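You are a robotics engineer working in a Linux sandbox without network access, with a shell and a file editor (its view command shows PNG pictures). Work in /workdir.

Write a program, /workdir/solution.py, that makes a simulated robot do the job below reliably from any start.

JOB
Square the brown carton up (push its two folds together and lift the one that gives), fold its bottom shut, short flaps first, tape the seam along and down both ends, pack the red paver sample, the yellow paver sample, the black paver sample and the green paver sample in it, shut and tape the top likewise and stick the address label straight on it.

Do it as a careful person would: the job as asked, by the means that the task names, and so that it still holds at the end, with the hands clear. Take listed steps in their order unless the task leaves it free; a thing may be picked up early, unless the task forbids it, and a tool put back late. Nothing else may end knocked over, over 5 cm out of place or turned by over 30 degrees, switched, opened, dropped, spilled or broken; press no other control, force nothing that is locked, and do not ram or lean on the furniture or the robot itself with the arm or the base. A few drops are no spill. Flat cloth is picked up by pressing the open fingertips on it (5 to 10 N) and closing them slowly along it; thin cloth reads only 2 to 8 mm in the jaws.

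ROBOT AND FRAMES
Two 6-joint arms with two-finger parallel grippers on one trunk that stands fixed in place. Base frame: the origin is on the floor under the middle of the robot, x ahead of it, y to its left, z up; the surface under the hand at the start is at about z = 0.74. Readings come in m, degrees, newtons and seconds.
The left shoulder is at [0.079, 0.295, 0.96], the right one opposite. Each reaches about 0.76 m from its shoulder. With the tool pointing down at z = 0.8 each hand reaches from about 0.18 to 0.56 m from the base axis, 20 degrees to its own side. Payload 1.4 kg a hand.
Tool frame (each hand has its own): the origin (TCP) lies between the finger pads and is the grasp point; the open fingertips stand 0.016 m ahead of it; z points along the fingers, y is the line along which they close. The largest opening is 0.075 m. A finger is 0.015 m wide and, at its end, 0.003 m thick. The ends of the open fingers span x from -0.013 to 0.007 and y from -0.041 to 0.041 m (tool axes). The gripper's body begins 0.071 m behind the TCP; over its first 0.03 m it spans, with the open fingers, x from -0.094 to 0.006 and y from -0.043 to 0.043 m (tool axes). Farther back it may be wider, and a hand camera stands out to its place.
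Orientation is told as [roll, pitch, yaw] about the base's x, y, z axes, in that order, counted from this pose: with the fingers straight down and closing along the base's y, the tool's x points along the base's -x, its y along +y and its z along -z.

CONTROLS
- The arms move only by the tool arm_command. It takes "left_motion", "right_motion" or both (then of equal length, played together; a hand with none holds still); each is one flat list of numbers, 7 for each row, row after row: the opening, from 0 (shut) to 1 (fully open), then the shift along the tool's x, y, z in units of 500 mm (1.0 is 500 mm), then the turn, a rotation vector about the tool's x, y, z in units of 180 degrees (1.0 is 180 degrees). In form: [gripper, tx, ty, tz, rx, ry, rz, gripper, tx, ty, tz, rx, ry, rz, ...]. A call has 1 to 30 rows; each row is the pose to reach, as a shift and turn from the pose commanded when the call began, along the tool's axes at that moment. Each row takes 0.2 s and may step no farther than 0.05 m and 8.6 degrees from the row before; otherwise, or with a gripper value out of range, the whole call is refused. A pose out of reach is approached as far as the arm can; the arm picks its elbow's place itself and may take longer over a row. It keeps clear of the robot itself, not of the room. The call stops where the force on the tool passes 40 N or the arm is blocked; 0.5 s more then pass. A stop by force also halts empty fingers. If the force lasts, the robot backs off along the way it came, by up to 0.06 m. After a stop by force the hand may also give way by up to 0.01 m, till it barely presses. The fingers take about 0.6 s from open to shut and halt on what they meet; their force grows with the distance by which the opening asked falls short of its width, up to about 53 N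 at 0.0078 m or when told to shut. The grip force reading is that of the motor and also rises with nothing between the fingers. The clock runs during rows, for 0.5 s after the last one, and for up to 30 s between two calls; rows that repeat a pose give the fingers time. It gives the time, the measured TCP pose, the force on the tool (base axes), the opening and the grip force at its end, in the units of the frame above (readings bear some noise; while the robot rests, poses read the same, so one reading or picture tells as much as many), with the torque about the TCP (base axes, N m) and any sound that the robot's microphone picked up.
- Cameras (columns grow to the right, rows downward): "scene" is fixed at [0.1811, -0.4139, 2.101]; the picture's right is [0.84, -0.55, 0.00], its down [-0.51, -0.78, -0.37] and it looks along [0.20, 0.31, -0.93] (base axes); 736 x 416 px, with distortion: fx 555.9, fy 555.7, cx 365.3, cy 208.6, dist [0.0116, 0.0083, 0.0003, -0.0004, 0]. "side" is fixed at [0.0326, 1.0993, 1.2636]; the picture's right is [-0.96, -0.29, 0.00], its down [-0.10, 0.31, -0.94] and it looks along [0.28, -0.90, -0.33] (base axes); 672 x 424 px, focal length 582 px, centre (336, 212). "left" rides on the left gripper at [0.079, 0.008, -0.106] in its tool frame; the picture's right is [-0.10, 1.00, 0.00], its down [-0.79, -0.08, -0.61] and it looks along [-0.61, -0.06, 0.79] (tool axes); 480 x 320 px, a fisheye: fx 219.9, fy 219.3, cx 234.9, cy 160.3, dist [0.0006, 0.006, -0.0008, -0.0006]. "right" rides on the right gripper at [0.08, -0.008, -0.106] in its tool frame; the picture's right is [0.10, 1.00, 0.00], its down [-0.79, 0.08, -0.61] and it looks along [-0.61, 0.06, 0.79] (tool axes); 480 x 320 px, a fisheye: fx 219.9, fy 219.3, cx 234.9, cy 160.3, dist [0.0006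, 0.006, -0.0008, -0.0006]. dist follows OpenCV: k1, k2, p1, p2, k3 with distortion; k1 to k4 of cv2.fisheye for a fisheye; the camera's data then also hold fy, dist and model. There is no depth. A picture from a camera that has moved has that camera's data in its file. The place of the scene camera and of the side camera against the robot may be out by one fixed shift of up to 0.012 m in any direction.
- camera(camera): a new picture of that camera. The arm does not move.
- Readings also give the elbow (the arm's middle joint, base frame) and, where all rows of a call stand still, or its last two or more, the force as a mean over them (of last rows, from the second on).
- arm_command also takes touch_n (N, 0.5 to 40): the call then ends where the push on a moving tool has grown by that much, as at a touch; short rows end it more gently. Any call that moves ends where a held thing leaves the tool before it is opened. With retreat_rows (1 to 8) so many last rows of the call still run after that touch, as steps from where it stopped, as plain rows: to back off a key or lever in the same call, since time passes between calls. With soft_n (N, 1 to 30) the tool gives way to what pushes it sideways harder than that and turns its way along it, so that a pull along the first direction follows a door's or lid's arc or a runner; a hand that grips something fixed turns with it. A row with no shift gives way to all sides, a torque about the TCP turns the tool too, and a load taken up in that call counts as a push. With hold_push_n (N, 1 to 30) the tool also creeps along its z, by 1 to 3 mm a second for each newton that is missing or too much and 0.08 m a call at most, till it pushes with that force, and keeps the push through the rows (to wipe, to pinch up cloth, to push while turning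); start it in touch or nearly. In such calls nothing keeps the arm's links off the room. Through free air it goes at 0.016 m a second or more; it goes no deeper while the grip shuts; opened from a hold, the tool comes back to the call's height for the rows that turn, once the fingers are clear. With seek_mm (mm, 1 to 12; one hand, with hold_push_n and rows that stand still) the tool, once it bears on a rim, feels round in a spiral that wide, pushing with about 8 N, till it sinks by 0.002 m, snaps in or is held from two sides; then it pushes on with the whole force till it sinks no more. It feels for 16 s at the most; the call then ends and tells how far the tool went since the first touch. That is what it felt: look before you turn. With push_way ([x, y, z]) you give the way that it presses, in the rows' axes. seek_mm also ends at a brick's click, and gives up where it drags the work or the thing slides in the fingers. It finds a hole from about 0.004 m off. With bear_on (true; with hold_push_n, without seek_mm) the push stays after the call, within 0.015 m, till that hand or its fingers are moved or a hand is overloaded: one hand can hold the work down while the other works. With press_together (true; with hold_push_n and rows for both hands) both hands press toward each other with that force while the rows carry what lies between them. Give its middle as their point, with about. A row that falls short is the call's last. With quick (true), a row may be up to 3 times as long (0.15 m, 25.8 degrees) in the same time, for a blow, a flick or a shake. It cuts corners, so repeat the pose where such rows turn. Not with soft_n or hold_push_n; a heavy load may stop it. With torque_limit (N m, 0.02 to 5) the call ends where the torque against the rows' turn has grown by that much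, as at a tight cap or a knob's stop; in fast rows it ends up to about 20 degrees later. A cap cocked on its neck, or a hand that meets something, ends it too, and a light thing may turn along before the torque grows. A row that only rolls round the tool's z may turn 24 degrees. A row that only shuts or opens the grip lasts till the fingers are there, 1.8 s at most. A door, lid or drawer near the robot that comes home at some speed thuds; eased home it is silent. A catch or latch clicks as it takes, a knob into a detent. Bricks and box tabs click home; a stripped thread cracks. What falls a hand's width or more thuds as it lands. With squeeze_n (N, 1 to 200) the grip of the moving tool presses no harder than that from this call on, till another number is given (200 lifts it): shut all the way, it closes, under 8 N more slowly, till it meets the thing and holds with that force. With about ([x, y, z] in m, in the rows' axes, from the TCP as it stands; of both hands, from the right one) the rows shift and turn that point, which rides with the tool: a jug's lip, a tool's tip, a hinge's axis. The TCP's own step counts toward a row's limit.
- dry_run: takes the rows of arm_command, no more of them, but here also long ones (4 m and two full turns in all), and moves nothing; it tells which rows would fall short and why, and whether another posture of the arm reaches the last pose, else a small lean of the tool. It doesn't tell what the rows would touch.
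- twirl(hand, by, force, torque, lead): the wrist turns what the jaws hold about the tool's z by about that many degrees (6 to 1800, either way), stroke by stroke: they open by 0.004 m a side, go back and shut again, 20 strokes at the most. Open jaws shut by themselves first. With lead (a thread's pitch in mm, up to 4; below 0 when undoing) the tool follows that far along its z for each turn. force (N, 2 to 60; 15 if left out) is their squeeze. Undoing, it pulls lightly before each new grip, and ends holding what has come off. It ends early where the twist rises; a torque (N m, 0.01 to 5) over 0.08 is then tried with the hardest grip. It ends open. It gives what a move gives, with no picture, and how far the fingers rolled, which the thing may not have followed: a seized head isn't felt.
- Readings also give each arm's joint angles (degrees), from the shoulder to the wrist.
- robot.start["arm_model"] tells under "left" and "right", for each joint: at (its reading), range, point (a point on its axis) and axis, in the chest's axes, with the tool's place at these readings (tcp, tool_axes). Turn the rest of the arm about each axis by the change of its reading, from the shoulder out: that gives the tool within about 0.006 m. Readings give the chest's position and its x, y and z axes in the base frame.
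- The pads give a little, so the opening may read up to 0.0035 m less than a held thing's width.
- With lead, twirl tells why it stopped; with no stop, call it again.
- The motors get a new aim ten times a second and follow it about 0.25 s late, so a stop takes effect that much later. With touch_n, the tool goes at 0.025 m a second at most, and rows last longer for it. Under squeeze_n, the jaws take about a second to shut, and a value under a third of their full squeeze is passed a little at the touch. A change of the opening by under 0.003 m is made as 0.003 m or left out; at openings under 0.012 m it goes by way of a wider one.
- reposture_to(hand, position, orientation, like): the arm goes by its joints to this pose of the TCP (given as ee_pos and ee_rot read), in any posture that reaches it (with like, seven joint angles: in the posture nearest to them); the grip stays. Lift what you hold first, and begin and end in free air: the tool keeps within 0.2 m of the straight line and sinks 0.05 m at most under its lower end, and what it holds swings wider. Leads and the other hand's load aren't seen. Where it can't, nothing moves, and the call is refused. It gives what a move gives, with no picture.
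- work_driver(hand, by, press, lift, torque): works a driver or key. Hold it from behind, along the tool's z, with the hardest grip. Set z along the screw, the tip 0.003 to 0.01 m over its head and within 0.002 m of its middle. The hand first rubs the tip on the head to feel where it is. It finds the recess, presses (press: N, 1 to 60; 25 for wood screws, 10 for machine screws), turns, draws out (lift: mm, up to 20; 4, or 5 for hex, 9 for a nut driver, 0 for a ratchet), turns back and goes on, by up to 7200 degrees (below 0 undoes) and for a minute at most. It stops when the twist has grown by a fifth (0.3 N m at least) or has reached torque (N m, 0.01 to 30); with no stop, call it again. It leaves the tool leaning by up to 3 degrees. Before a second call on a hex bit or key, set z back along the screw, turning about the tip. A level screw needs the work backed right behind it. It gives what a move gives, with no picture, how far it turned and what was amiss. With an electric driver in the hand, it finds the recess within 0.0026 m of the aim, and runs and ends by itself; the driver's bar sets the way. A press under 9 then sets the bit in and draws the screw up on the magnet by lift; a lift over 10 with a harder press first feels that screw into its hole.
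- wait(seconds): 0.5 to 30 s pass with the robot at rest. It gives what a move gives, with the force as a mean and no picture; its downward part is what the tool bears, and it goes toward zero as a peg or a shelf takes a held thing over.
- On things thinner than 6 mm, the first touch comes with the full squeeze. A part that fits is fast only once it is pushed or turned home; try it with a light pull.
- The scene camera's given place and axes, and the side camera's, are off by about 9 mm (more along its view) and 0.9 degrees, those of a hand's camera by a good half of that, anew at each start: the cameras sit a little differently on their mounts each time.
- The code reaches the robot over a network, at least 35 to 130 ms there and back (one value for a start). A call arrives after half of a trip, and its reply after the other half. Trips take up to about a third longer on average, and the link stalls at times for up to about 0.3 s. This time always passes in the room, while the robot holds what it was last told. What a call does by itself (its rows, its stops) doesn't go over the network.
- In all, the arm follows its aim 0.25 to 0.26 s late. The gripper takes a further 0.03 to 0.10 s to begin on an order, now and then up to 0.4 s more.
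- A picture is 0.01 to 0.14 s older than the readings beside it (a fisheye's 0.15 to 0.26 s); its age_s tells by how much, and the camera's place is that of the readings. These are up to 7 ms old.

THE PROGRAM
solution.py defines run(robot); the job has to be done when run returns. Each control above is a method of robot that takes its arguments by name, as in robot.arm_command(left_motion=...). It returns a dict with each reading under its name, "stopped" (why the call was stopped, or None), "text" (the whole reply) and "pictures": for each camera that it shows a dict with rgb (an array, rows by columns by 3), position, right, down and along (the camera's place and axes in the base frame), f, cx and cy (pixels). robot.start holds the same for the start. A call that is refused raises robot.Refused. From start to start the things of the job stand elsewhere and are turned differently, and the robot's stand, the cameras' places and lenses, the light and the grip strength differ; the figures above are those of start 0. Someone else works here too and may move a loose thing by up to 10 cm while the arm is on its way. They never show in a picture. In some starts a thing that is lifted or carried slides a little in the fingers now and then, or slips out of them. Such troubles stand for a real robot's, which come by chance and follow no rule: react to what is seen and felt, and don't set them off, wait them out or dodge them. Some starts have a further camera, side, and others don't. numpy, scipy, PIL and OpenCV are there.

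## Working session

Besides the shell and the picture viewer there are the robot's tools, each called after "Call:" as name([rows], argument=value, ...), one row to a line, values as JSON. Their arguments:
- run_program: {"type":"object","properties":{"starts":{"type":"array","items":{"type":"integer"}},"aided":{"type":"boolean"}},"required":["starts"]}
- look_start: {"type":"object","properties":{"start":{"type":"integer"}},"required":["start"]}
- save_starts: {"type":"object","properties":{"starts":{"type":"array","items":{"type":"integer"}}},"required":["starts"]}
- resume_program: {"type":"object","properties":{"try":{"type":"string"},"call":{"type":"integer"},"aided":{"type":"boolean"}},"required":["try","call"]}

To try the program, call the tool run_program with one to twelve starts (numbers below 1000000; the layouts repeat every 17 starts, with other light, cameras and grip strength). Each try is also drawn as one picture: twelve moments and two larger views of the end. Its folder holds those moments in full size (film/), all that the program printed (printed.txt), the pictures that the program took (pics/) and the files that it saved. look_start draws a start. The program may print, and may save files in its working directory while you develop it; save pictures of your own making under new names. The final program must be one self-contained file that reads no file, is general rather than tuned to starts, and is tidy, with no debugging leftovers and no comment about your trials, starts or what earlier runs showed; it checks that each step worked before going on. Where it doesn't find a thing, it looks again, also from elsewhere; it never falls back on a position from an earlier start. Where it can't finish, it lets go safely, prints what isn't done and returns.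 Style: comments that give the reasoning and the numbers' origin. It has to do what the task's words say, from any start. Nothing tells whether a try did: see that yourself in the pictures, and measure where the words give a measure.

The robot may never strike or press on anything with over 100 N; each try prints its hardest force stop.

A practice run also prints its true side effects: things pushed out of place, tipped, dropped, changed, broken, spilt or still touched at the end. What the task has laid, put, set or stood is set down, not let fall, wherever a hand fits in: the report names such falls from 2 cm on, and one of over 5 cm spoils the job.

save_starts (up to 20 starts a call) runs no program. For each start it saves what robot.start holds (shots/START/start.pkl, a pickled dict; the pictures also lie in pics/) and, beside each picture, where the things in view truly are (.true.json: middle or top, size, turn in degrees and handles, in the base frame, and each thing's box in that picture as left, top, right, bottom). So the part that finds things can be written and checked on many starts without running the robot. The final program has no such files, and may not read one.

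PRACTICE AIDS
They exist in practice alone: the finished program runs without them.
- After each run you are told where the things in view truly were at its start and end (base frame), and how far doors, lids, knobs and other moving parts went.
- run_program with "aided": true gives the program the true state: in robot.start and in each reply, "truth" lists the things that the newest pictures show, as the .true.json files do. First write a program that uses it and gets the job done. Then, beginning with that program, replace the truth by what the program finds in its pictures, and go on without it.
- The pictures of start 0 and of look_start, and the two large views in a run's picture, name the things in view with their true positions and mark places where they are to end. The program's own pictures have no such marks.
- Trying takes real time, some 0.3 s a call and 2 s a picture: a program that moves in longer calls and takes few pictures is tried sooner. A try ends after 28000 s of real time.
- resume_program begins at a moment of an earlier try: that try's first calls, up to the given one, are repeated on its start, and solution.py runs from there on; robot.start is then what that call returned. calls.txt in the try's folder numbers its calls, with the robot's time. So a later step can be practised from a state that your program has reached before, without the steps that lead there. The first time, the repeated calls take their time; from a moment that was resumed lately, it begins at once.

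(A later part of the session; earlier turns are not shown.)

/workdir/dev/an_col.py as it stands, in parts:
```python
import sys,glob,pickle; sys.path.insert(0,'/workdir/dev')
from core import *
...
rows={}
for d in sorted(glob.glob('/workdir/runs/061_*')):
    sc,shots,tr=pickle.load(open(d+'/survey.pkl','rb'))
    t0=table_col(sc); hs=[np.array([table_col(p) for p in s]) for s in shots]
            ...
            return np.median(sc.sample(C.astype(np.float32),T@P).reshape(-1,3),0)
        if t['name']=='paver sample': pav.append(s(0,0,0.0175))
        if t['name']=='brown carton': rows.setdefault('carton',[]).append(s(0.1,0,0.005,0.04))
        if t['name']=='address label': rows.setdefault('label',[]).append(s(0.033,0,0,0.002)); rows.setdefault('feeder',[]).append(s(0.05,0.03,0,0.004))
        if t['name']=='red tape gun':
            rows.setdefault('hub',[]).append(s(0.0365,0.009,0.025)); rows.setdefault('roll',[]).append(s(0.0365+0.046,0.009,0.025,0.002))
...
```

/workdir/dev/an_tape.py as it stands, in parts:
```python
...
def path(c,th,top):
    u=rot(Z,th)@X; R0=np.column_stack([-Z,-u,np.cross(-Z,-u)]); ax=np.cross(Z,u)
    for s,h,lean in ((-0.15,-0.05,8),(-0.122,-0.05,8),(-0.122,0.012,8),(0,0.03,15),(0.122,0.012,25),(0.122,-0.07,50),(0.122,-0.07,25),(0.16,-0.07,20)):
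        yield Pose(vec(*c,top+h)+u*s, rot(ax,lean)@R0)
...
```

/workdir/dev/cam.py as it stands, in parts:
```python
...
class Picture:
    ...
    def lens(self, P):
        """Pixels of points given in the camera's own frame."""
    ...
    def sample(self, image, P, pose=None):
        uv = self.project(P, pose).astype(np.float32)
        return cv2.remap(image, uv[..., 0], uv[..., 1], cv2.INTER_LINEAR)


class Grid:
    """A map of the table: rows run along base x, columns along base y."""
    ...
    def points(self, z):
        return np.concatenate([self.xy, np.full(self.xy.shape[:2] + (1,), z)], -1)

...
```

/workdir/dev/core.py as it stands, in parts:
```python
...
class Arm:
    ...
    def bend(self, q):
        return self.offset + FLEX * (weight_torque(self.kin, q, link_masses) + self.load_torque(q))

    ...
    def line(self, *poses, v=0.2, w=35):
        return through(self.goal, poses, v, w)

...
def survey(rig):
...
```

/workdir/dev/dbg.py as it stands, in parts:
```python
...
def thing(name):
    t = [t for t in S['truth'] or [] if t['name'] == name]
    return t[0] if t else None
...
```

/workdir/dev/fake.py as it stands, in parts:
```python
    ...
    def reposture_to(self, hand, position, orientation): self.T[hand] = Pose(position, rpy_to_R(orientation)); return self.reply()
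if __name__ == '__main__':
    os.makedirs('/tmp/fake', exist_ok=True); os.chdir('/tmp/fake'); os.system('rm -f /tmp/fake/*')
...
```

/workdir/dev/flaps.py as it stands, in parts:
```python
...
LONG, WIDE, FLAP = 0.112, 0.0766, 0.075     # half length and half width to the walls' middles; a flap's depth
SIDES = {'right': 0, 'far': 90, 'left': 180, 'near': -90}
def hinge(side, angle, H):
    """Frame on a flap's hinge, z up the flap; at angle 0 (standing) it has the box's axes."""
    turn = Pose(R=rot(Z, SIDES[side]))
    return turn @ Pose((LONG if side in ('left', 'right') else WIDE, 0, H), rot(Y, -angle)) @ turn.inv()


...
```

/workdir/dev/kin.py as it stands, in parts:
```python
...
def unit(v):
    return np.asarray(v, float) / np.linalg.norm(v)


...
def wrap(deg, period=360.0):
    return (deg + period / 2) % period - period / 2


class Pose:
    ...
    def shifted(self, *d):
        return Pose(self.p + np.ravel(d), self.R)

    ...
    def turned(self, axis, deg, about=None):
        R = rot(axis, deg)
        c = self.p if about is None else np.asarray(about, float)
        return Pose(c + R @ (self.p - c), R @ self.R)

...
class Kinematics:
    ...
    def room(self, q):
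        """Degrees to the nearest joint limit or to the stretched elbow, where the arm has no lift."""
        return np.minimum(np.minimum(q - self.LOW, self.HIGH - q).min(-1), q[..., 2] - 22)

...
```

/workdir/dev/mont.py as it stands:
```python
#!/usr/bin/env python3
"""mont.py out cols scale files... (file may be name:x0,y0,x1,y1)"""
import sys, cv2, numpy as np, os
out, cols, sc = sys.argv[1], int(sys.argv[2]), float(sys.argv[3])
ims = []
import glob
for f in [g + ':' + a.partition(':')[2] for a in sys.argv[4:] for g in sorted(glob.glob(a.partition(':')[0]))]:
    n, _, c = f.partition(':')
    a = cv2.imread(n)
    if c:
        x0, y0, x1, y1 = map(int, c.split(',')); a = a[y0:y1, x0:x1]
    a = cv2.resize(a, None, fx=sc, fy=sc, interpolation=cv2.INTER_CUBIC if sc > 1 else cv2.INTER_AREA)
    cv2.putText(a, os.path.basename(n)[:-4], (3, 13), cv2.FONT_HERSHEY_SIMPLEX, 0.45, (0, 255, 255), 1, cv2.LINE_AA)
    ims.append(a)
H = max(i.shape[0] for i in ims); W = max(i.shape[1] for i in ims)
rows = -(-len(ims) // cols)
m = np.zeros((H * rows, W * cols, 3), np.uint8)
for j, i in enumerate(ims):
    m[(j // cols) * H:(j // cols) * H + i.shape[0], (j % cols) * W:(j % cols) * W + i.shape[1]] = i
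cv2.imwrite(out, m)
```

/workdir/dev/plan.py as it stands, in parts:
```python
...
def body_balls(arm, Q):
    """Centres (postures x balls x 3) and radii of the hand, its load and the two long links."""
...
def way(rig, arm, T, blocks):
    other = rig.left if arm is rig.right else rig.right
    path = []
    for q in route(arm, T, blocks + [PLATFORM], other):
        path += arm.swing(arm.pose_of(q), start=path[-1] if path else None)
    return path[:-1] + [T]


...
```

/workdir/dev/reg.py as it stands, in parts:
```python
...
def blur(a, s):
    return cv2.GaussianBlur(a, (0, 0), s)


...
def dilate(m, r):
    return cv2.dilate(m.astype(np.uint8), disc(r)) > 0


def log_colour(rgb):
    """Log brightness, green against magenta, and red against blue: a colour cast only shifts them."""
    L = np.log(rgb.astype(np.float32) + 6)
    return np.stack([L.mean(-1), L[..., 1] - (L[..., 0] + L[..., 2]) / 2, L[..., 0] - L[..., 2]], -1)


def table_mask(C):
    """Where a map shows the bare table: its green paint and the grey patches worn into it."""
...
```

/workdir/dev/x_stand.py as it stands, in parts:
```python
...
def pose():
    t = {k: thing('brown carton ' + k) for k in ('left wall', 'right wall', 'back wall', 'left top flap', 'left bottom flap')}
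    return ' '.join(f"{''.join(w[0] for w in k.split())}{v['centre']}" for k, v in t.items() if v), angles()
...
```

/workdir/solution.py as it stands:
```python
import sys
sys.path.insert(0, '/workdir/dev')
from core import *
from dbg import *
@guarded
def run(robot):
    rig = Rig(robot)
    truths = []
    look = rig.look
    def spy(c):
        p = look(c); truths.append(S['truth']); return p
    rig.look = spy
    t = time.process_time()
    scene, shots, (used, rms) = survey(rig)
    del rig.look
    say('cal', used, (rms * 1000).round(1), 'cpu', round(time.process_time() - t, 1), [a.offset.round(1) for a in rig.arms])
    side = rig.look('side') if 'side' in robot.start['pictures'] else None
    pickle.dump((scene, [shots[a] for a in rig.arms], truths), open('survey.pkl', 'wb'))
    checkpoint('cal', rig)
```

```bash
cd /workdir; for r in 029 030 037; do echo "=== $r"; d=$(ls -d runs/${r}_* | head -1); cat $d/solution.py | grep -v '^import sys\|^sys.path'; cut -c1-260 $d/log.txt | grep -v ODD; done
```

```text
=== 029
from shape import *
from dbg import *
def body():
    a, b = (thing('brown carton ' + k) for k in ('left wall', 'right wall'))
    if not (a and b): return None
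    a, b = a['centre'], b['centre']; d = np.subtract(b, a); c = (np.add(a, b)) / 2
    return Pose((c[0], c[1], 0.74), rot(Z, np.degrees(np.arctan2(d[1], d[0]))))
@guarded
def run(robot):
    rig = restore('028_start9', 'one', robot); L, R = rig.arms
    B = Pose((0.415, -0.0805, 0.74), rot(Z, -60)); H = 0.171
    def arc(n, a, R3, r=0.055, w=0.0, off=0.005, f=0.0):
        d = 0.11 if n % 180 == 0 else 0.075
        P = Pose(R=rot(Z, n)) @ Pose((d, 0, H), rot(Y, -a))
        return pushing(B @ tip_at(P @ vec(off, w, r), R3), B.R @ P.R @ vec(-f, 0, 0), TIP)
    RR = aim(125, 75, 35)
    rig.go(R, arc(0, 0, aim(130, 55, 15), off=0.03), v=0.05); snap(rig, 'rest', 'left'); say(angles(), body())
    rig.go(R, arc(0, 0, RR, w=-0.04, off=0.03))
    for a in (0, 10, 20, 30, 45, 60, 75, 90):
        rig.go(R, arc(0, a, RR, w=-0.04), v=0.04); snap(rig, 'a%d' % a, 'left')
        say(a, 'tip', (B.inv() @ (R.at @ TIP) - vec(0.11, 0, H)).round(3), 'err', (B.R.T @ (R.at.p - R.goal.p) * 1000).round(), 'F', (B.R.T @ R.force).round(), angles())
    snap(rig, 'end', 'right', 'scene')
    checkpoint('one', rig)
[120|188] bw=94 lw=86 rw=86 rbf=2 fbf=-0 lbf=0 Kbf=-5 ftf=2 ltf=0 (0.4110 -0.0895 0.7400 | -180.0 0.0 119.0)
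[123|192] 0 tip [ 0.01  -0.039  0.049] err [ 4.  2. -6.] F [2. 3. 0.] bw=94 lw=86 rw=86 rbf=2 fbf=-0 lbf=0 Kbf=-5 ftf=2 ltf=0
[125|194] 10 tip [ 0.005 -0.038  0.049] err [10.  2. -6.] F [2. 1. 0.] bw=94 lw=86 rw=86 rbf=5 fbf=-0 lbf=0 Kbf=-5 ftf=1 ltf=0
[127|195] 20 tip [ 0.001 -0.038  0.049] err [14.  2. -4.] F [ 2. -3. -1.] bw=91 lw=89 rw=89 rbf=8 fbf=-0 lbf=0 Kbf=-5 ftf=1 ltf=0
[129|197] 30 tip [-0.003 -0.037  0.049] err [19.  3. -1.] F [5. 2. 2.] bw=91 lw=89 rw=89 rbf=11 fbf=-0 lbf=0 Kbf=-5 ftf=1 ltf=0
[131|198] 45 tip [-0.011 -0.037  0.046] err [24.  3.  4.] F [5. 1. 3.] bw=91 lw=89 rw=89 rbf=20 fbf=-0 lbf=0 Kbf=-5 ftf=1 ltf=0
[133|200] 60 tip [-0.024 -0.036  0.037] err [20.  3.  5.] F [ 4. -1.  2.] bw=91 lw=89 rw=89 rbf=39 fbf=-0 lbf=0 Kbf=-5 ftf=1 ltf=0
[135|201] 75 tip [-0.035 -0.036  0.025] err [16.  4.  6.] F [2. 1. 4.] bw=91 lw=89 rw=89 rbf=58 fbf=-0 lbf=0 Kbf=-5 ftf=1 ltf=0
[137|203] 90 tip [-0.041 -0.036  0.012] err [13.  4.  7.] F [ 1. -2.  2.] bw=91 lw=89 rw=89 rbf=76 fbf=-0 lbf=0 Kbf=-5 ftf=1 Ktf=0
[139|203] checkpoint one call 139 real 140
[139|203] end real 140
=== 030
from xh import *
@guarded
def run(robot):
    rig = restore('029_start9', 'one', robot); L, R = rig.arms
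    B = Pose((0.412, -0.083, 0.74), rot(Z, -60.5)); H = 0.171
    A = lambda *a, **k: arc(B, H, *a, **k)
    def see(tag, cam='left'):
        snap(rig, tag, cam); say(tag, rel(B, L), rel(B, R), angles(), bs())
    RR = aim(125, 75, 35); RD = aim(120, 75, -15)
    rig.go(R, A(0, 90, RR, 0.05, -0.04, f=3), v=0.04); see('90')
    rig.go(R, A(0, 60, RR, 0.05, -0.04), A(0, 25, RR, 0.05, -0.04), v=0.05); see('rel90')
    rig.go(R, A(0, 30, RD, 0.04), *[A(0, a, RD, 0.037, f=4.5) for a in (60, 75, 90, 105, 120, 135)], v=0.05); see('135')
    rig.go(R, *[A(0, a, RD, 0.037) for a in (120, 100, 80, 60)], A(0, 50, RD, 0.04).shifted(0, 0, 0.04), v=0.06); see('rel135')
    RB = rot(X, 30) @ aim(180, 68, 180); R.opening = 0.8
    back = lambda off, f=0: pushing(B @ tip_at(vec(0.11 + off, 0, H - 0.025), RB), B.R @ vec(-f, 0, 0), TIP)
    rig.go(R, R.goal.shifted(B.R @ vec(0.05, 0, 0.02))); rig.jump(R, back(0.04).shifted(0, 0, 0.06)); rig.go(R, back(0.025), back(0.008), v=0.08)
    RL = aim(0, 48, 0); RE = aim(15, 70, 15)
    rig.grip(L, 0.3); rig.go(L, L.goal.shifted(0, 0, 0.05), v=0.1); L.opening = 0
    rig.go(L, A(180, 0, RL, 0.11, off=0.03), A(180, 0, RL, 0.055, off=0.02), v=0.15); see('l0', 'right')
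    rig.move({L: L.line(A(180, 0, RL, 0.055, f=1.5), A(180, 10, RL, 0.055, f=4), A(180, 25, RL, 0.055, f=4.5), v=0.04), R: R.line(back(0.005, 4.5), v=0.04)}); see('l25', 'right')
    rig.move({L: L.line(A(180, 45, RL, 0.05, f=4), A(180, 60, RL, 0.05, f=3.5), v=0.04), R: R.line(back(0.005, 1.5), v=0.04)}); see('l60', 'right')
    rig.move({L: L.line(A(180, 75, RE, 0.04, f=4), A(180, 90, RE, 0.04, f=4), v=0.04), R: R.line(back(0.02), v=0.04)}); see('l90', 'right')
    rig.go(L, *[A(180, a, RE, 0.037, f=4.5) for a in (105, 120, 135)], v=0.05); see('l135', 'right')
    rig.go(L, *[A(180, a, RE, 0.037) for a in (120, 100, 80, 60)], A(180, 50, RE, 0.04).shifted(0, 0, 0.06), v=0.06); see('lrel', 'right')
    rig.go(R, R.goal.shifted(0, 0, 0.08))
    checkpoint('shorts', rig)
[141|205] 90 l tip[-41. -73. 218.] err[-1. -2.  2.] F[-2. -1. -0.] r tip[ 68. -32. 176.] err[ 8.  8. -0.] F[0. 1. 2.] bw=91 lw=89 rw=89 rbf=84 fbf=-0 lbf=0 Kbf=-5 rtf=-0 ftf=1 (0.409 -0.084 -61)
[143|207] rel90 l tip[-41. -73. 218.] err[-1. -2.  2.] F[-2. -1.  0.] r tip[ 91. -42. 220.] err[-2. -2.  1.] F[-2.  0.  1.] bw=88 lw=92 rw=92 fbf=-0 rbf=43 lbf=0 Kbf=-5 ftf=1 rtf=-0 (0.407 -0.081 -61)
[145|211] 135 l tip[-41. -73. 218.] err[-1. -2.  2.] F[-0. -1.  0.] r tip[ 85.  -1. 155.] err[ 5. -1.  6.] F[-3.  1.  6.] bw=93 lw=87 rw=87 rbf=120 fbf=-0 lbf=0 Kbf=-5 rtf=-0 ftf=1 (0.410 -0.086 -61)
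[147|215] rel135 l tip[-41. -73. 218.] err[-1. -2.  2.] F[ 0. -0.  0.] r tip[ 83.  -3. 243.] err[ 0. -3.  3.] F[-1. -2. -1.] bw=93 lw=87 rw=87 fbf=-0 rbf=63 lbf=0 Kbf=-5 ftf=0 ltf=0 (0.410 -0.086 -61)
[154|229] l0 l tip[-132.    1.  222.] err[-2.  1. -4.] F[-1.  0. -1.] r tip[124.   0. 140.] err[ 6.  0. -6.] F[ 4.  2. -1.] bw=91 lw=89 rw=89 lbf=0 rbf=63 fbf=-0 Kbf=-5 ftf=0 Ktf=0 (0.409 -0.082 -60)
[156|231] l25 l tip[-94.   1. 219.] err[-3.  1. -4.] F[-5. -1.  1.] r tip[111.  -0. 142.] err[-4. -0. -4.] F[ 4.  1. -2.] bw=96 lw=84 rw=84 lbf=32 rbf=63 Kbf=-7 fbf=-1 ftf=0 ltf=0 (0.399 -0.076 -56)
[158|234] l60 l tip[-76.   2. 202.] err[-7.  1.  2.] F[-6. -1.  5.] r tip[114.  -0. 141.] err[-1. -0. -5.] F[ 3.  2. -2.] bw=96 lw=84 rw=84 lbf=55 rbf=63 Kbf=-7 fbf=-4 ltf=0 ftf=0 (0.400 -0.077 -56)
[160|236] l90 l tip[-56.   4. 190.] err[13.  3. 13.] F[-2. -0.  4.] r tip[131.  -2. 148.] err[ 1. -2.  2.] F[ 0. -0.  2.] bw=93 lw=87 rw=87 lbf=68 rbf=63 Kbf=-7 fbf=-2 ltf=0 ftf=0 (0.406 -0.091 -57)
[162|238] l135 l tip[-96.  -0. 141.] err[-15.  -0.  -7.] F[ 1. -0.  2.] r tip[131.  -1. 148.] err[ 1. -1.  2.] F[1. 1. 1.] bw=93 lw=87 rw=87 lbf=119 rbf=62 Kbf=-7 fbf=-1 ltf=0 rtf=-0 Ktf=0 (0.376 -0.046 -57)
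[164|242] lrel l tip[-84.   1. 263.] err[-2.  1.  3.] F[-1.  0.  1.] r tip[131.  -1. 148.] err[ 1. -1.  2.] F[1. 1. 1.] bw=93 lw=87 rw=87 lbf=63 rbf=62 Kbf=-7 fbf=-1 rtf=-0 ftf=0 Ktf=0 (0.377 -0.047 -57)
[165|243] checkpoint shorts call 165 real 167
[165|243] end real 167
=== 037
from xh import *
@guarded
def run(robot):
    rig = restore('030_start9', 'shorts', robot); L, R = rig.arms
    B = Pose((0.379, -0.046, 0.74), rot(Z, -57)); H = 0.171
    A = lambda *a, **k: arc(B, H, *a, **k)
    blk = [(B @ Pose((0, 0, 0.123)), vec(0.112, 0.08, 0.125))]
    def see(tag, cam='left'):
        snap(rig, tag, cam); say(tag, rel(B, L), rel(B, R), angles(), bs())
    def fork(b, z=-0.007, y=0.003, f=0):
        return pushing(B @ (Pose((0, -0.072, H - 0.007), rot(X, -b)) @ tip_at(vec(-0.074, -y - 0.003, z + 0.007), aim(0, 38, 0))), vec(0, 0, -f), TIP)
    L.opening = 0.6; R.opening = 0
    travel(rig, L, fork(0, 0.11, 0), blk, fork(0, 0.055, 0)); rig.grip(L, 0); say(state(L))
    RD = aim(90, 65, 0); w = 0.035
    travel(rig, R, A(0, 40, RD, 0.045, w).shifted(0, 0, 0.07), blk, A(0, 50, RD, 0.045, w))
    rig.grip(L, 0.17)
    rig.move({L: L.line(fork(0, 0.02, f=1), fork(0, f=4), v=0.05), R: R.line(A(0, 75, RD, 0.045, w, f=1), A(0, 98, RD, 0.045, w, f=3), v=0.05)})
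    see('down')
    rig.go(L, fork(30, f=5), w=15); see('t30')
    RN = aim(95, 55, 0); N = lambda a, r=0.055, **k: A(-90, a, RN, r, 0.04, **k)
    rig.go(R, A(0, 80, RD, 0.045, w), A(0, 80, RD, 0.045, w).shifted(0, 0, 0.10), v=0.12)
    rig.go(L, fork(48, f=5), w=15)
    rig.go(R, N(40, 0.1, off=0.03), N(40, off=0.015), v=0.12); rig.go(R, N(45, f=2), v=0.04); see('over')
    checkpoint('over', rig)
    rig.grip(L, 0.22)
    rig.move({L: L.line(fork(48, 0.005).along(0, 0, -0.01), fork(48, 0.02).along(0, 0, -0.06), v=0.08), R: R.line(N(47, f=3.5))}); see('out')
    rig.go(R, *[N(a, f=f) for a, f in ((60, 4), (75, 4), (92, 5), (92, 8))], v=0.04); see('n90')
    checkpoint('near', rig)
    pin = lambda a, r=0.05, f=0: pushing(B @ flap(90, a, H) @ Pose((-0.06, 0, r), aim(0, 50, 0)), vec(0, 0, -f), 0 * Z)
    L.opening = 0.6
    rig.go(L, L.goal.shifted(0, 0, 0.04), pin(0, 0.12), pin(0), v=0.12); rig.grip(L, 0); say(state(L))
    rig.go(L, pin(10, f=3), pin(30, f=3), pin(50, f=3), w=15); see('f50')
    rig.go(L, pin(70, f=3), w=15); see('f70')
    rig.go(L, pin(50), pin(37)); rig.grip(L, 0.3); rig.go(L, pin(37, 0.11)); see('frel')
    checkpoint('both', rig)
    L.opening = 0.9; RS = aim(0, 45, 0)
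    def straddle(y, z, f=0): return pushing(B @ tip_at(vec(-0.06, y, H + 0.004 + z), RS), vec(0, 0, -f), TIP)
    rig.go(L, straddle(0.02, 0.085), straddle(0.02, 0.05), v=0.1)
    rig.go(L, straddle(0.012, 0.035, 3), straddle(0.003, 0.015, 5), straddle(0, 0, 6), straddle(0, 0, 12), v=0.04); see('shut')
    rig.go(R, R.goal.along(0, 0, -0.08), v=0.1); see('alone'); snap(rig, 'alone', 'right', 'side', 'scene')
    checkpoint('shut', rig)
[167|248] l at(0.2672 -0.0135 0.9700 | -0.7 -51.5 -56.5) err[-1.6  0.5 -2.2] 0.7d F[ 0. -0.  0.] w2.6
[171|257] down l tip[-72. -75. 165.] err[2. 3. 1.] F[0. 0. 3.] r tip[ 72.  34. 167.] err[ 7. -1. -2.] F[0. 1. 2.] bw=92 lw=88 rw=88 rbf=98 lbf=106 fbf=0 Kbf=-7 rtf=-0 ltf=0 (0.375 -0.047 -57)
[173|260] t30 l tip[-72. -75. 165.] err[ 2.  2. -2.] F[1. 0. 4.] r tip[ 72.  34. 167.] err[ 7. -1. -2.] F[1. 1. 2.] bw=92 lw=88 rw=88 rbf=98 lbf=112 fbf=23 Kbf=-7 rtf=-0 ltf=0 (0.376 -0.047 -57)
[178|269] over l tip[-69. -67. 168.] err[ 5.  9. -0.] F[-1. -1.  7.] r tip[ 40. -37. 212.] err[ 0.  2. -1.] F[ 1. -1. -0.] bw=93 lw=87 rw=87 fbf=40 lbf=109 rbf=83 Kbf=-7 ltf=0 ftf=0 (0.384 -0.044 -55)
[178|269] checkpoint over call 178 real 95
[181|272] out l tip[-119.  -24.  209.] err[ 2.  4. -2.] F[ 0.  1. -1.] r tip[ 39. -32. 211.] err[-1.  6. -1.] F[ 0. -0.  0.] lw=87 rw=87 lbf=88 fbf=23 rbf=77 Kbf=-7 ltf=0 ftf=-0 rtf=-0 (0.384 0.002 -60)
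[183|275] n90 l tip[-120.  -18.  201.] err[ 2. 10. -9.] F[ 1.  1. -0.] r tip[ 38. -21. 177.] err[-2. -1.  3.] F[-1. -3.  9.] lw=87 rw=87 lbf=88 fbf=25 rbf=78 Kbf=-7 ftf=-0 ltf=0 rtf=-0 (0.397 0.021 -55)
[183|275] checkpoint near call 183 real 122
[185|281] l at(0.4085 0.0467 0.9609 | 0.5 -39.7 -57.4) err[-0.7  1.6 -0.1] 0.5d F[-1.  1. -1.] w0.0
[187|285] f50 l tip[-56.  65. 225.] err[-7. 21. 26.] F[-5.  5. 12.] r tip[ 41. -54. 147.] err[  1. -32. -26.] F[ 0. -3.  4.] bw=93 lw=87 rw=87 Kbf=-7 lbf=88 fbf=19 rbf=74 ftf=2 rtf=-0 (0.376 0.016 -49)
[189|288] f70 l tip[-55.  59. 257.] err[-6. 21. 69.] F[-13.   6.  23.] r tip[ 46. -57. 146.] err[  6. -35. -26.] F[ 3. -3.  4.] bw=93 lw=87 rw=87 Kbf=-7 fbf=21 rbf=75 lbf=88 ftf=5 rtf=-0 (0.372 0.007 -46)
[193|293] frel l tip[-46.  14. 253.] err[ 2. -1.  1.] F[ 0. -0.  1.] r tip[ 45. -55. 147.] err[  5. -34. -26.] F[ 1. -2.  2.] bw=93 lw=87 rw=87 fbf=19 lbf=88 rbf=74 Kbf=-7 ftf=2 rtf=-0 (0.373 0.010 -45)
[193|293] checkpoint both call 193 real 178
[196|299] shut l tip[-71.  17. 169.] err[-10.  16.  -6.] F[-3.  5. 11.] r tip[ 44. -56. 147.] err[  4. -34. -26.] F[ 1. -3.  4.] bw=93 lw=87 rw=87 lbf=89 fbf=20 Kbf=-7 rbf=75 ftf=2 ltf=2 (0.365 0.009 -39)
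[198|301] alone l tip[-93.  -3. 139.] err[-31.  -3. -34.] F[2. 1. 4.] r tip[ 43. -67. 240.] err[-1. -2.  0.] F[-1. -2. -0.] bw=93 lw=87 lbf=110 fbf=16 Kbf=-7 rbf=71 ltf=3 Ktf=0 ftf=1 None
[201|301] checkpoint shut call 201 real 213
[201|301] end real 213
```

```bash
cd /workdir; cat > dev/an_ortho.py <<'E'
import sys,glob,pickle; sys.path.insert(0,'/workdir/dev')
from core import *
tiles=[]
for d in sorted(glob.glob('/workdir/runs/061_*')):
    sc,shots,tr=pickle.load(open(d+'/survey.pkl','rb'))
    g=Grid(0.003,(0.1,0.9),(-0.9,0.6)); im=sc.sample(sc.rgb,g.points(TABLE))[::-1,::-1,::-1].copy()
    for x in np.arange(0.2,0.9,0.1): cv2.line(im,(0,int((0.9-x)/0.003)),(12,int((0.9-x)/0.003)),(0,0,255))
    for y in np.arange(-0.8,0.6,0.2): cv2.line(im,(int((0.6-y)/0.003),0),(int((0.6-y)/0.003),12),(0,0,255))
    cv2.putText(im,d[-2:]+str(sc.pose.p.round(2)),(15,28),0,0.5,(255,0,0),2); tiles.append(im)
cv2.imwrite('v/a.png',np.vstack([np.hstack(tiles[i:i+3]) for i in range(0,12,3)]))
E
python dev/an_ortho.py; python dev/mont.py v/b.png 6 0.55 "runs/061_start22/p*_left.png" "runs/061_start22/p*_right.png"
```

```text
(no output)
```

View /workdir/v/a.png

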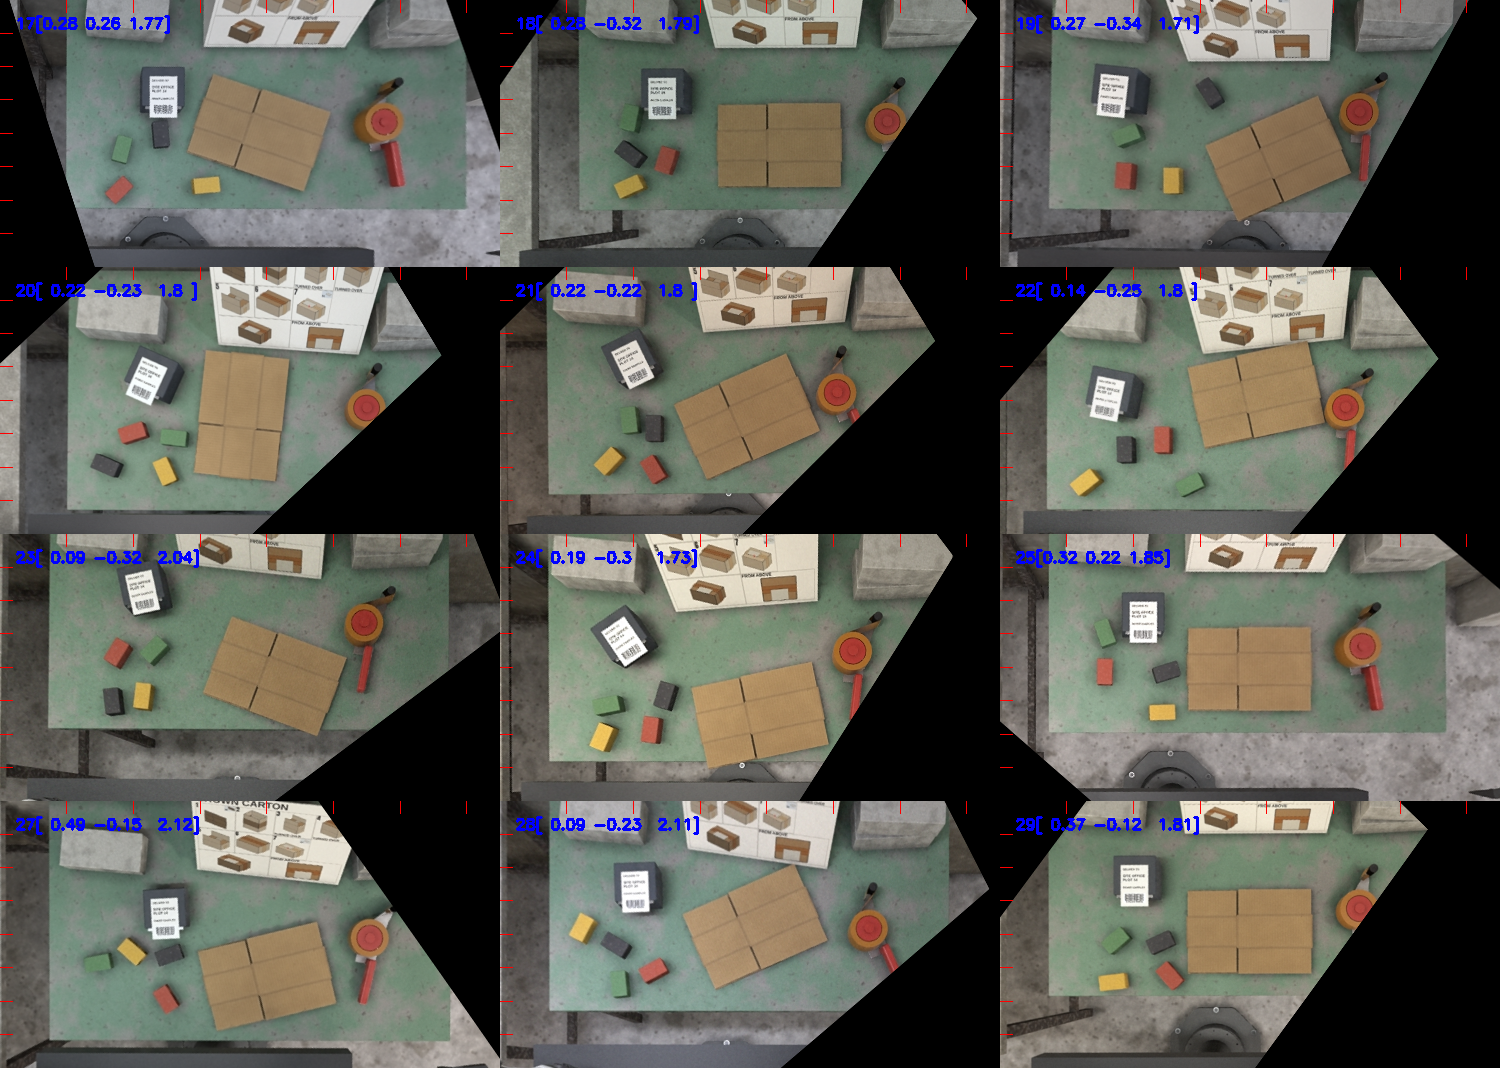

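View /workdir/v/b.png

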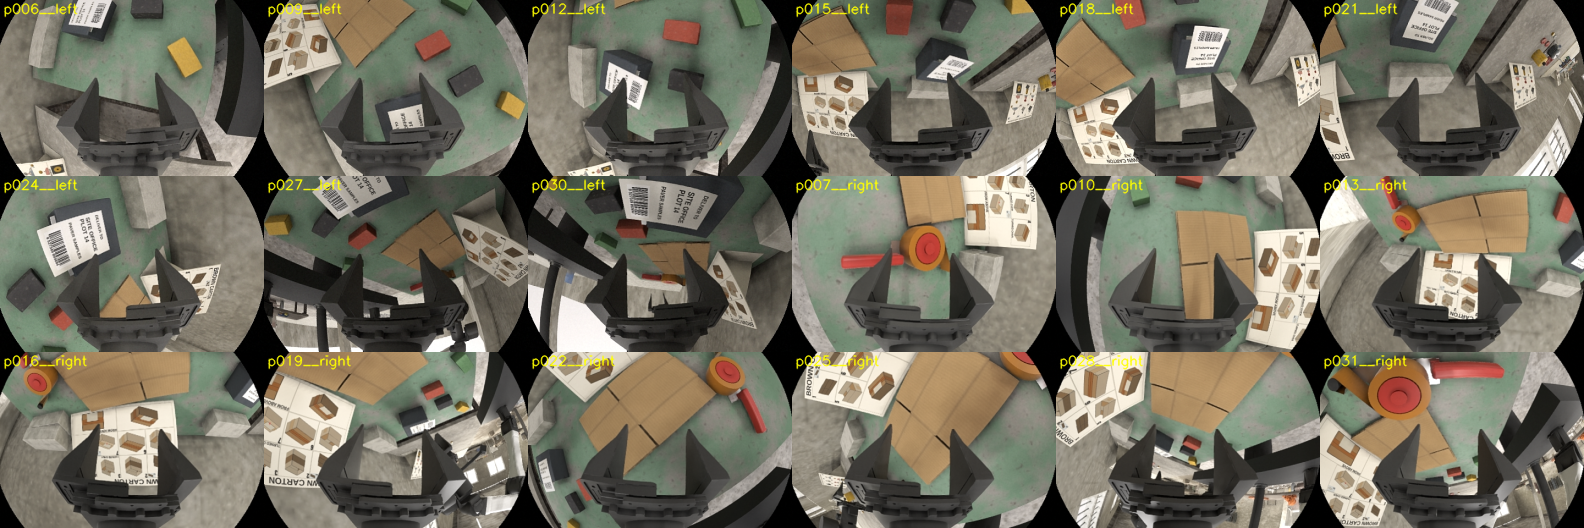

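```bash
cd /workdir; cat > dev/see.py <<'E'
from flaps import *
from scipy.optimize import minimize

# Lowest and highest log_colour of each kind of surface, counted from the table's green.
COLOURS = {'card': ((-1.6, -0.24, 0.28), (0.5, 0.02, 1.4)), 'red': ((-1.3, -0.9, 0.42), (0.4, -0.24, 1.6)),
           'yellow': ((-0.8, 0.02, 0.5), (0.7, 0.4, 1.6)), 'green': ((-0.9, 0.07, -0.15), (0.4, 0.4, 0.3)),
           'black': ((-1.7, -0.3, -0.03), (-0.24, -0.09, 0.2)), 'white': ((0.35, -0.3, -0.25), (2, 0, 0.25)),
           'gun': ((-1.2, -0.9, 0.76), (0.4, 0.06, 1.8)), 'table': ((-0.75, -0.22, -0.13), (0.35, 0.07, 0.25))}
BLEND = vec(0.12, 0.05, 0.1)


def likeness(picture, kind):
    low, high = (np.float32(v) for v in COLOURS[kind])
    inside = (np.minimum(picture.colour - low, high - picture.colour) / np.float32(BLEND)).min(-1)
    return np.clip(inside + 0.5, 0, 1)


def evidence(picture, kind):
    """+1 where a pixel speaks for a thing of that kind, -1 where against it, 0 where an arm is in the way."""
    own = likeness(picture, kind)
    against = np.minimum(likeness(picture, 'table'), 1 - own) if kind == 'card' else 1 - own
    return (own - against) * picture.free


def table_green(pictures):
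    grid, found = Grid(0.004), []
    for p in pictures:
        C = blur(log_colour(p.sample(p.rgb, grid.points(TABLE))), 1.0)
        C = C[table_mask(C) & (np.linalg.norm(grid.xy - p.pose.p[:2], axis=-1) < 1.6 * (p.pose.p[2] - TABLE))]
        found.append(C[C[:, 1] >= np.median(C[:, 1])] if len(C) else C)
    return np.median(np.concatenate(found), 0)


def prepare(picture, green, balls):
    """Colours counted from the table's, and the pixels that the arms (balls) leave free."""
    C = log_colour(picture.rgb) - np.float32(green)
    S = blur(C, 2.0)
    table = (np.abs(S[..., 1]) < 0.04) & (np.abs(S[..., 2]) < 0.07)
    if picture.fisheye and table.mean() > 0.03:     # the hand cameras set their exposure anew for each picture
        C[..., 0] -= np.percentile(S[..., 0][table], 55)
    near = np.linalg.norm(balls[:, None, :3] - balls[:, :3], axis=-1) < 0.05
    balls = ((balls[:, None] + balls) / 2)[np.triu(near)]
    local = picture.pose.inv() @ balls[:, :3]
    dist = np.linalg.norm(local, axis=1)
    free = np.ones(C.shape[:2], np.uint8)
    for (u, v), r, d, z in zip(picture.lens(local), balls[:, 3], dist, local[:, 2]):
        if z > 0.25 * d and d > r + 0.03:
            cv2.circle(free, (int(u), int(v)), int(picture.f[0] * (r + 0.004 + 0.006 * d) / d * 1.1), 0, -1)
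    if picture.fisheye:
        v, u = np.indices(free.shape)
        free[np.hypot(u - picture.c[0], v - picture.c[1]) > 1.03 * picture.f[0]] = 0
    picture.colour, picture.free = C, free.astype(np.float32)
    return picture


def on_table(x, y, yaw):
    return Pose((x, y, TABLE), rot(Z, yaw))


def yaw_of(T):
    return np.degrees(np.arctan2(T.R[1, 0], T.R[0, 0]))


def brick(x, y, z):
    return np.array([(a, b, c) for a in x for b in y for c in z])


def drum(x, y, r, z):
    return np.array([(x + r * np.cos(a), y + r * np.sin(a), c) for a in np.arange(16) * np.pi / 8 for c in z])


# Things as lists of convex parts, standing on z = 0.
PAVER = [brick((-0.0375, 0.0375), (-0.0225, 0.0225), (0, 0.035))]
LABEL = [brick((-0.057, 0.057), (-0.038, 0.038), (0.075,))]
GUN = [drum(-0.105, 0.06, 0.054, (0.005, 0.053)), brick((-0.295, -0.164), (0.022, 0.044), (0.013, 0.045))]
FLAT = [brick((-0.11, 0.26), (-0.124, 0.124), (0, 0.007))]


def lying(corner):
    """The opened carton on its front wall; corner is the angle at its left fold."""
    top = 0.153 * vec(np.cos(np.radians(corner)), 0, np.sin(np.radians(corner)))
    floor = brick((-LONG, LONG), (-0.124, 0.124), (0,))
    return [np.r_[floor, floor + top]]


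def standing(H, flaps, corner=90):
    """Four walls up to H, and those flaps that stand or lean at a given angle."""
    skew = np.array([[1, 0, 0], [np.cos(np.radians(corner)), np.sin(np.radians(corner)), 0], [0, 0, 1]])
    parts = []
    for side, turn in SIDES.items():
        out, across = ((LONG, WIDE) if turn % 180 == 0 else (WIDE, LONG))
        R = rot(Z, turn)
        parts.append(brick((out - 0.0015, out + 0.0015), (-across, across), (0, H)) @ R.T)
        if side in flaps:
            parts.append(hinge(side, flaps[side], H) @ (brick((-0.0015, 0.0015), (0.003 - across, across - 0.003), (0, FLAP)) @ R.T))
    if not flaps:
        parts = [np.concatenate(parts)]
    return [p @ skew for p in parts]


class Window:
    """A picture's evidence as a plain pinhole camera at its place sees it, aimed at a ball of the room."""

    def __init__(self, picture, kind, centre, radius, step):
        z = centre - picture.pose.p
        d = np.linalg.norm(z)
        x = unit(np.cross(picture.pose.R[:, 1], z))
        self.pose, self.f = Pose(picture.pose.p, np.column_stack([x, np.cross(z / d, x), z / d])), d / step
        self.half = int(self.f * min(radius / np.sqrt(max(d * d - radius * radius, 1e-6)), 1.5))
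        v, u = np.indices((2 * self.half + 1,) * 2) - self.half
        self.image = picture.sample(evidence(picture, kind), self.pose @ np.stack([u, v, 0 * u + self.f], -1))

    def cover(self, parts):
        mask = np.zeros(self.image.shape, np.uint8)
        for part in parts:
            P = (part - self.pose.p) @ self.pose.R
            uv = (P[:, :2] / np.maximum(P[:, 2:], 0.01) * self.f + self.half) * 16
            cv2.fillConvexPoly(mask, cv2.convexHull(uv.astype(np.int32)), 1, shift=4)
        return mask > 0


def fit(pictures, kind, shape, guess, extra=(), reach=0.03):
    """Pose on the table at which shape(*extra) best covers the pixels of its kind; extra holds (guess, spread) in degrees.
    Also gives the extra values and the share of the thing's visible pixels that have its colour."""
    parts = shape(*(e[0] for e in extra))
    points = np.concatenate(parts)
    centre = (points.min(0) + points.max(0)) / 2
    size = np.linalg.norm(points - centre, axis=1).max()
    step = 0.0005 + size / 200
    windows = [Window(p, kind, guess @ centre, size + reach, step) for p in pictures]
    scale = vec(0.01, 0.01, np.degrees(0.01 / size), *(e[1] for e in extra))

    def place(z):
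        x = z * scale
        return guess.turned(Z, x[2], guess @ centre).shifted(x[0], x[1], 0), x[3:] + [e[0] for e in extra]

    def covered(z):
        T, values = place(z)
        placed_parts = [T @ p for p in (shape(*values) if extra else parts)]
        return np.concatenate([w.image[w.cover(placed_parts)] for w in windows])

    # What the pictures leave open stays near the guess: a step of one scale costs as much as a strip 1 mm wide along the thing.
    cost = lambda z: (np.hypot(z, 0.3).sum() * size * 0.001 / step ** 2) - covered(z).sum()
    z = np.zeros(len(scale))
    for wide in (reach / 0.02, 0.5):
        z = minimize(cost, z, method='Nelder-Mead', options=dict(initial_simplex=np.r_[[z], z + wide * np.eye(len(z))], xatol=0.03, fatol=1e9)).x
    w = covered(z)
    return *place(z), w[w > 0].sum() / max(np.abs(w).sum(), 0.2 * len(w) / len(windows), 1)


def search(pictures, kind, parts, turns, skip=()):
    """Best place for a thing anywhere on the table, by the outline of its top; skip lists blocks that it cannot be in."""
    grid = Grid(0.004, (0.12, 0.85))
    P = grid.points(TABLE + max(p[:, 2].max() for p in parts))
    total, count = 0, 0.3
    for p in pictures:
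        steep = np.float32(np.linalg.norm(P[..., :2] - p.pose.p[:2], axis=-1) < 1.2 * (p.pose.p[2] - P[0, 0, 2]))
        total, count = total + p.sample(evidence(p, kind), P) * steep, count + p.sample(p.free, P) * steep
    seen = np.float32(total / count)
    for T, half in skip:
        seen[(np.abs((P - T.p) @ T.R)[..., :2] < half[:2]).all(-1)] = -0.3
    n = int(max(np.linalg.norm(p[:, :2], axis=1).max() for p in parts) / grid.step) + 5
    best = []
    for yaw in turns:
        inside = np.zeros((2 * n + 1,) * 2, np.uint8)
        for p in parts:
            cv2.fillConvexPoly(inside, cv2.convexHull(np.int32(np.round((p @ rot(Z, yaw).T)[:, 1::-1] / grid.step)) + n), 1)
        ring = np.float32(dilate(inside, 4) & ~dilate(inside, 1))
        score = cv2.filter2D(seen, -1, inside / np.float32(inside.sum()) - 0.6 * ring / ring.sum(), borderType=cv2.BORDER_CONSTANT)
        best.append((score.max(), *grid.xy[np.unravel_index(score.argmax(), score.shape)], yaw))
    return on_table(*max(best)[1:])


def table_edge(pictures):
    """x of the table's near edge: the first row of the map that is mostly green."""
    grid = Grid(0.004, (0.12, 0.5), (-0.5, 0.35))
    P = grid.points(TABLE)
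    green = np.max([p.sample(np.float32(blur(p.colour, 1.0)[..., 1] > -0.08) * p.free, P) for p in pictures], 0).mean(1)
    return grid.xy[np.argmax(green > 0.35), 0, 0]
E
cat > dev/t_see.py <<'E'
import sys,glob,pickle,time; sys.path.insert(0,'/workdir/dev')
from see import *
np.set_printoptions(precision=1,suppress=True,linewidth=200)
def load(d):
    sc,shots,tr=pickle.load(open(d+'/survey.pkl','rb')); rig=pickle.load(open(d+'/ck_cal.pkl','rb'))[1]
    def balls(qs):
        return np.concatenate([np.c_[C[0],r] for C,r in (body_balls(a,q+a.bend(q)-a.offset) for a,q in zip(rig.arms,qs))])
    prepare(sc,table_green([sc]),balls([PARK,PARK]))
    for s in shots:
        g=table_green(s)
        for i,p in enumerate(s): prepare(p,g,balls([shots[0][i].q,shots[1][i].q]))
    T={}
    for t in sum(tr,[]):
        if 'yaw' in t and 'centre' in t: T[t['name'],tuple(np.round(t['centre'],2))]=t
    return sc,shots,list(T.values()),rig
if __name__=='__main__':
  for d in sorted(glob.glob('/workdir/runs/061_*')):
    t0=time.time(); sc,shots,tr,rig=load(d); allp=[sc]+shots[0]+shots[1]; out=[d[-2:],'edge %.3f'%table_edge([sc])]
    def rep(name,T,q,off=(0,0,0),dy=0,per=360):
        t=min((t for t in tr if t['name']==name),key=lambda t:np.linalg.norm(t['centre']-T.p))
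        e=((T@vec(*off)-t['centre'])*1000)[:2]; out.append('%s(%.0f %.0f %.1f q%.2f)'%(name[:1],*e,wrap(yaw_of(T)-dy-t['yaw'],per),q))
    G=search([sc],'card',FLAT,range(-150,30,5)); T,_,q=fit([sc],'card',lambda:FLAT,G); rep('brown carton',T,q)
    G=search([sc],'white',LABEL,range(-60,61,8)); T,_,q=fit([sc],'white',lambda:LABEL,G); rep('address label',T,q,dy=90)
    fb=[(T@Pose((0.026,0,0.04)),vec(0.07,0.075,0.04))]
    for c in ('red','yellow','black','green'):
        G=search([sc],c,PAVER,range(0,180,12),fb if c=='black' else ()); T,_,q=fit([sc],c,lambda:PAVER,G); rep('paver sample',T,q,dy=90,per=180)
    ps=[sc]+shots[1]
    G=search(ps,'gun',GUN,range(-60,90,6)); T,_,q=fit([sc,shots[1][0]],'gun',lambda:GUN,G); rep('red tape gun',T,q,off=(-0.1415,0.051,0))
    print(*out,'%.1fs'%(time.time()-t0))
E
python dev/t_see.py
```

```text
17 edge 0.276 b(4 -3 0.5 q0.99) a(5 -1 -0.2 q0.92) p(4 0 -0.5 q0.98) p(3 -0 2.2 q0.91) p(10 -2 -0.4 q0.94) p(4 -1 0.5 q0.97) r(3 -2 -1.9 q0.85) 1.2s
18 edge 0.272 b(2 10 0.5 q1.00) a(1 11 0.5 q0.89) p(-1 11 0.3 q0.94) p(-1 11 -1.2 q0.91) p(-1 10 5.4 q0.80) p(-0 11 -0.8 q0.87) r(3 10 -1.9 q0.87) 1.3s
19 edge 0.272 b(-3 -5 -0.3 q1.00) a(2 -3 -1.3 q0.93) p(1 -0 -1.4 q0.93) p(-1 0 0.5 q0.92) p(-0 -5 0.8 q0.82) p(1 -2 -2.5 q0.94) r(-5 -7 -2.3 q0.87) 1.2s
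20 edge 0.168 b(0 -6 0.3 q1.00) a(1 -6 -0.4 q0.89) p(0 -3 -1.9 q0.88) p(-1 -4 -0.0 q0.92) p(0 -3 4.1 q0.81) p(-0 -5 -1.0 q0.93) r(-5 -6 -4.5 q0.92) 1.2s
21 edge 0.220 b(2 0 1.0 q1.00) a(0 6 0.3 q0.90) p(-1 3 -0.6 q0.93) p(-2 3 -1.9 q0.91) p(1 4 0.4 q0.93) p(-1 5 -1.2 q0.88) r(4 0 -2.4 q0.91) 1.2s
22 edge 0.172 b(3 3 0.5 q1.00) a(3 7 -0.5 q0.90) p(2 7 0.4 q0.91) p(2 7 -0.2 q0.89) p(4 8 -3.7 q0.79) p(2 7 -1.0 q0.91) r(2 4 1.3 q0.87) 1.3s
23 edge 0.312 b(-7 3 -0.1 q0.99) a(-5 2 -0.8 q0.92) p(-4 4 -2.5 q0.90) p(-5 4 -3.1 q0.90) p(-5 6 1.5 q0.78) p(-6 2 0.3 q0.89) r(-4 2 -1.0 q0.89) 1.3s
24 edge 0.220 b(-3 -2 0.1 q1.00) a(-2 2 -0.2 q0.91) p(-4 1 -3.7 q0.91) p(-4 1 1.9 q0.89) p(-2 1 -2.3 q0.85) p(-2 2 -0.8 q0.80) r(1 -4 0.2 q0.88) 1.3s
25 edge 0.308 b(-18 3 0.4 q0.99) a(-17 2 -0.1 q0.94) p(-17 2 0.6 q0.95) p(-17 2 0.2 q0.96) p(-16 2 0.8 q0.89) p(-16 2 -0.7 q0.93) r(-17 6 -1.7 q0.85) 1.3s
27 edge 0.180 b(10 -1 -0.4 q1.00) a(10 2 0.1 q0.90) p(10 2 -1.8 q0.91) p(10 3 2.3 q0.83) p(11 3 -1.9 q0.95) p(11 1 -0.5 q0.93) r(12 -3 0.4 q0.87) 1.3s
28 edge 0.268 b(0 1 0.2 q0.99) a(-1 2 -0.0 q0.95) p(-1 2 2.1 q0.89) p(-1 2 -0.9 q0.86) p(-1 1 -2.3 q0.83) p(-0 2 -0.2 q0.91) r(-1 2 -2.4 q0.86) 1.3s
29 edge 0.316 b(-4 -0 0.4 q1.00) a(-4 3 0.3 q0.91) p(-5 2 0.0 q0.96) p(-5 2 0.8 q0.93) p(-4 2 -2.8 q0.92) p(-5 2 1.4 q0.93) r(-0 -3 0.3 q0.93) 1.3s
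```

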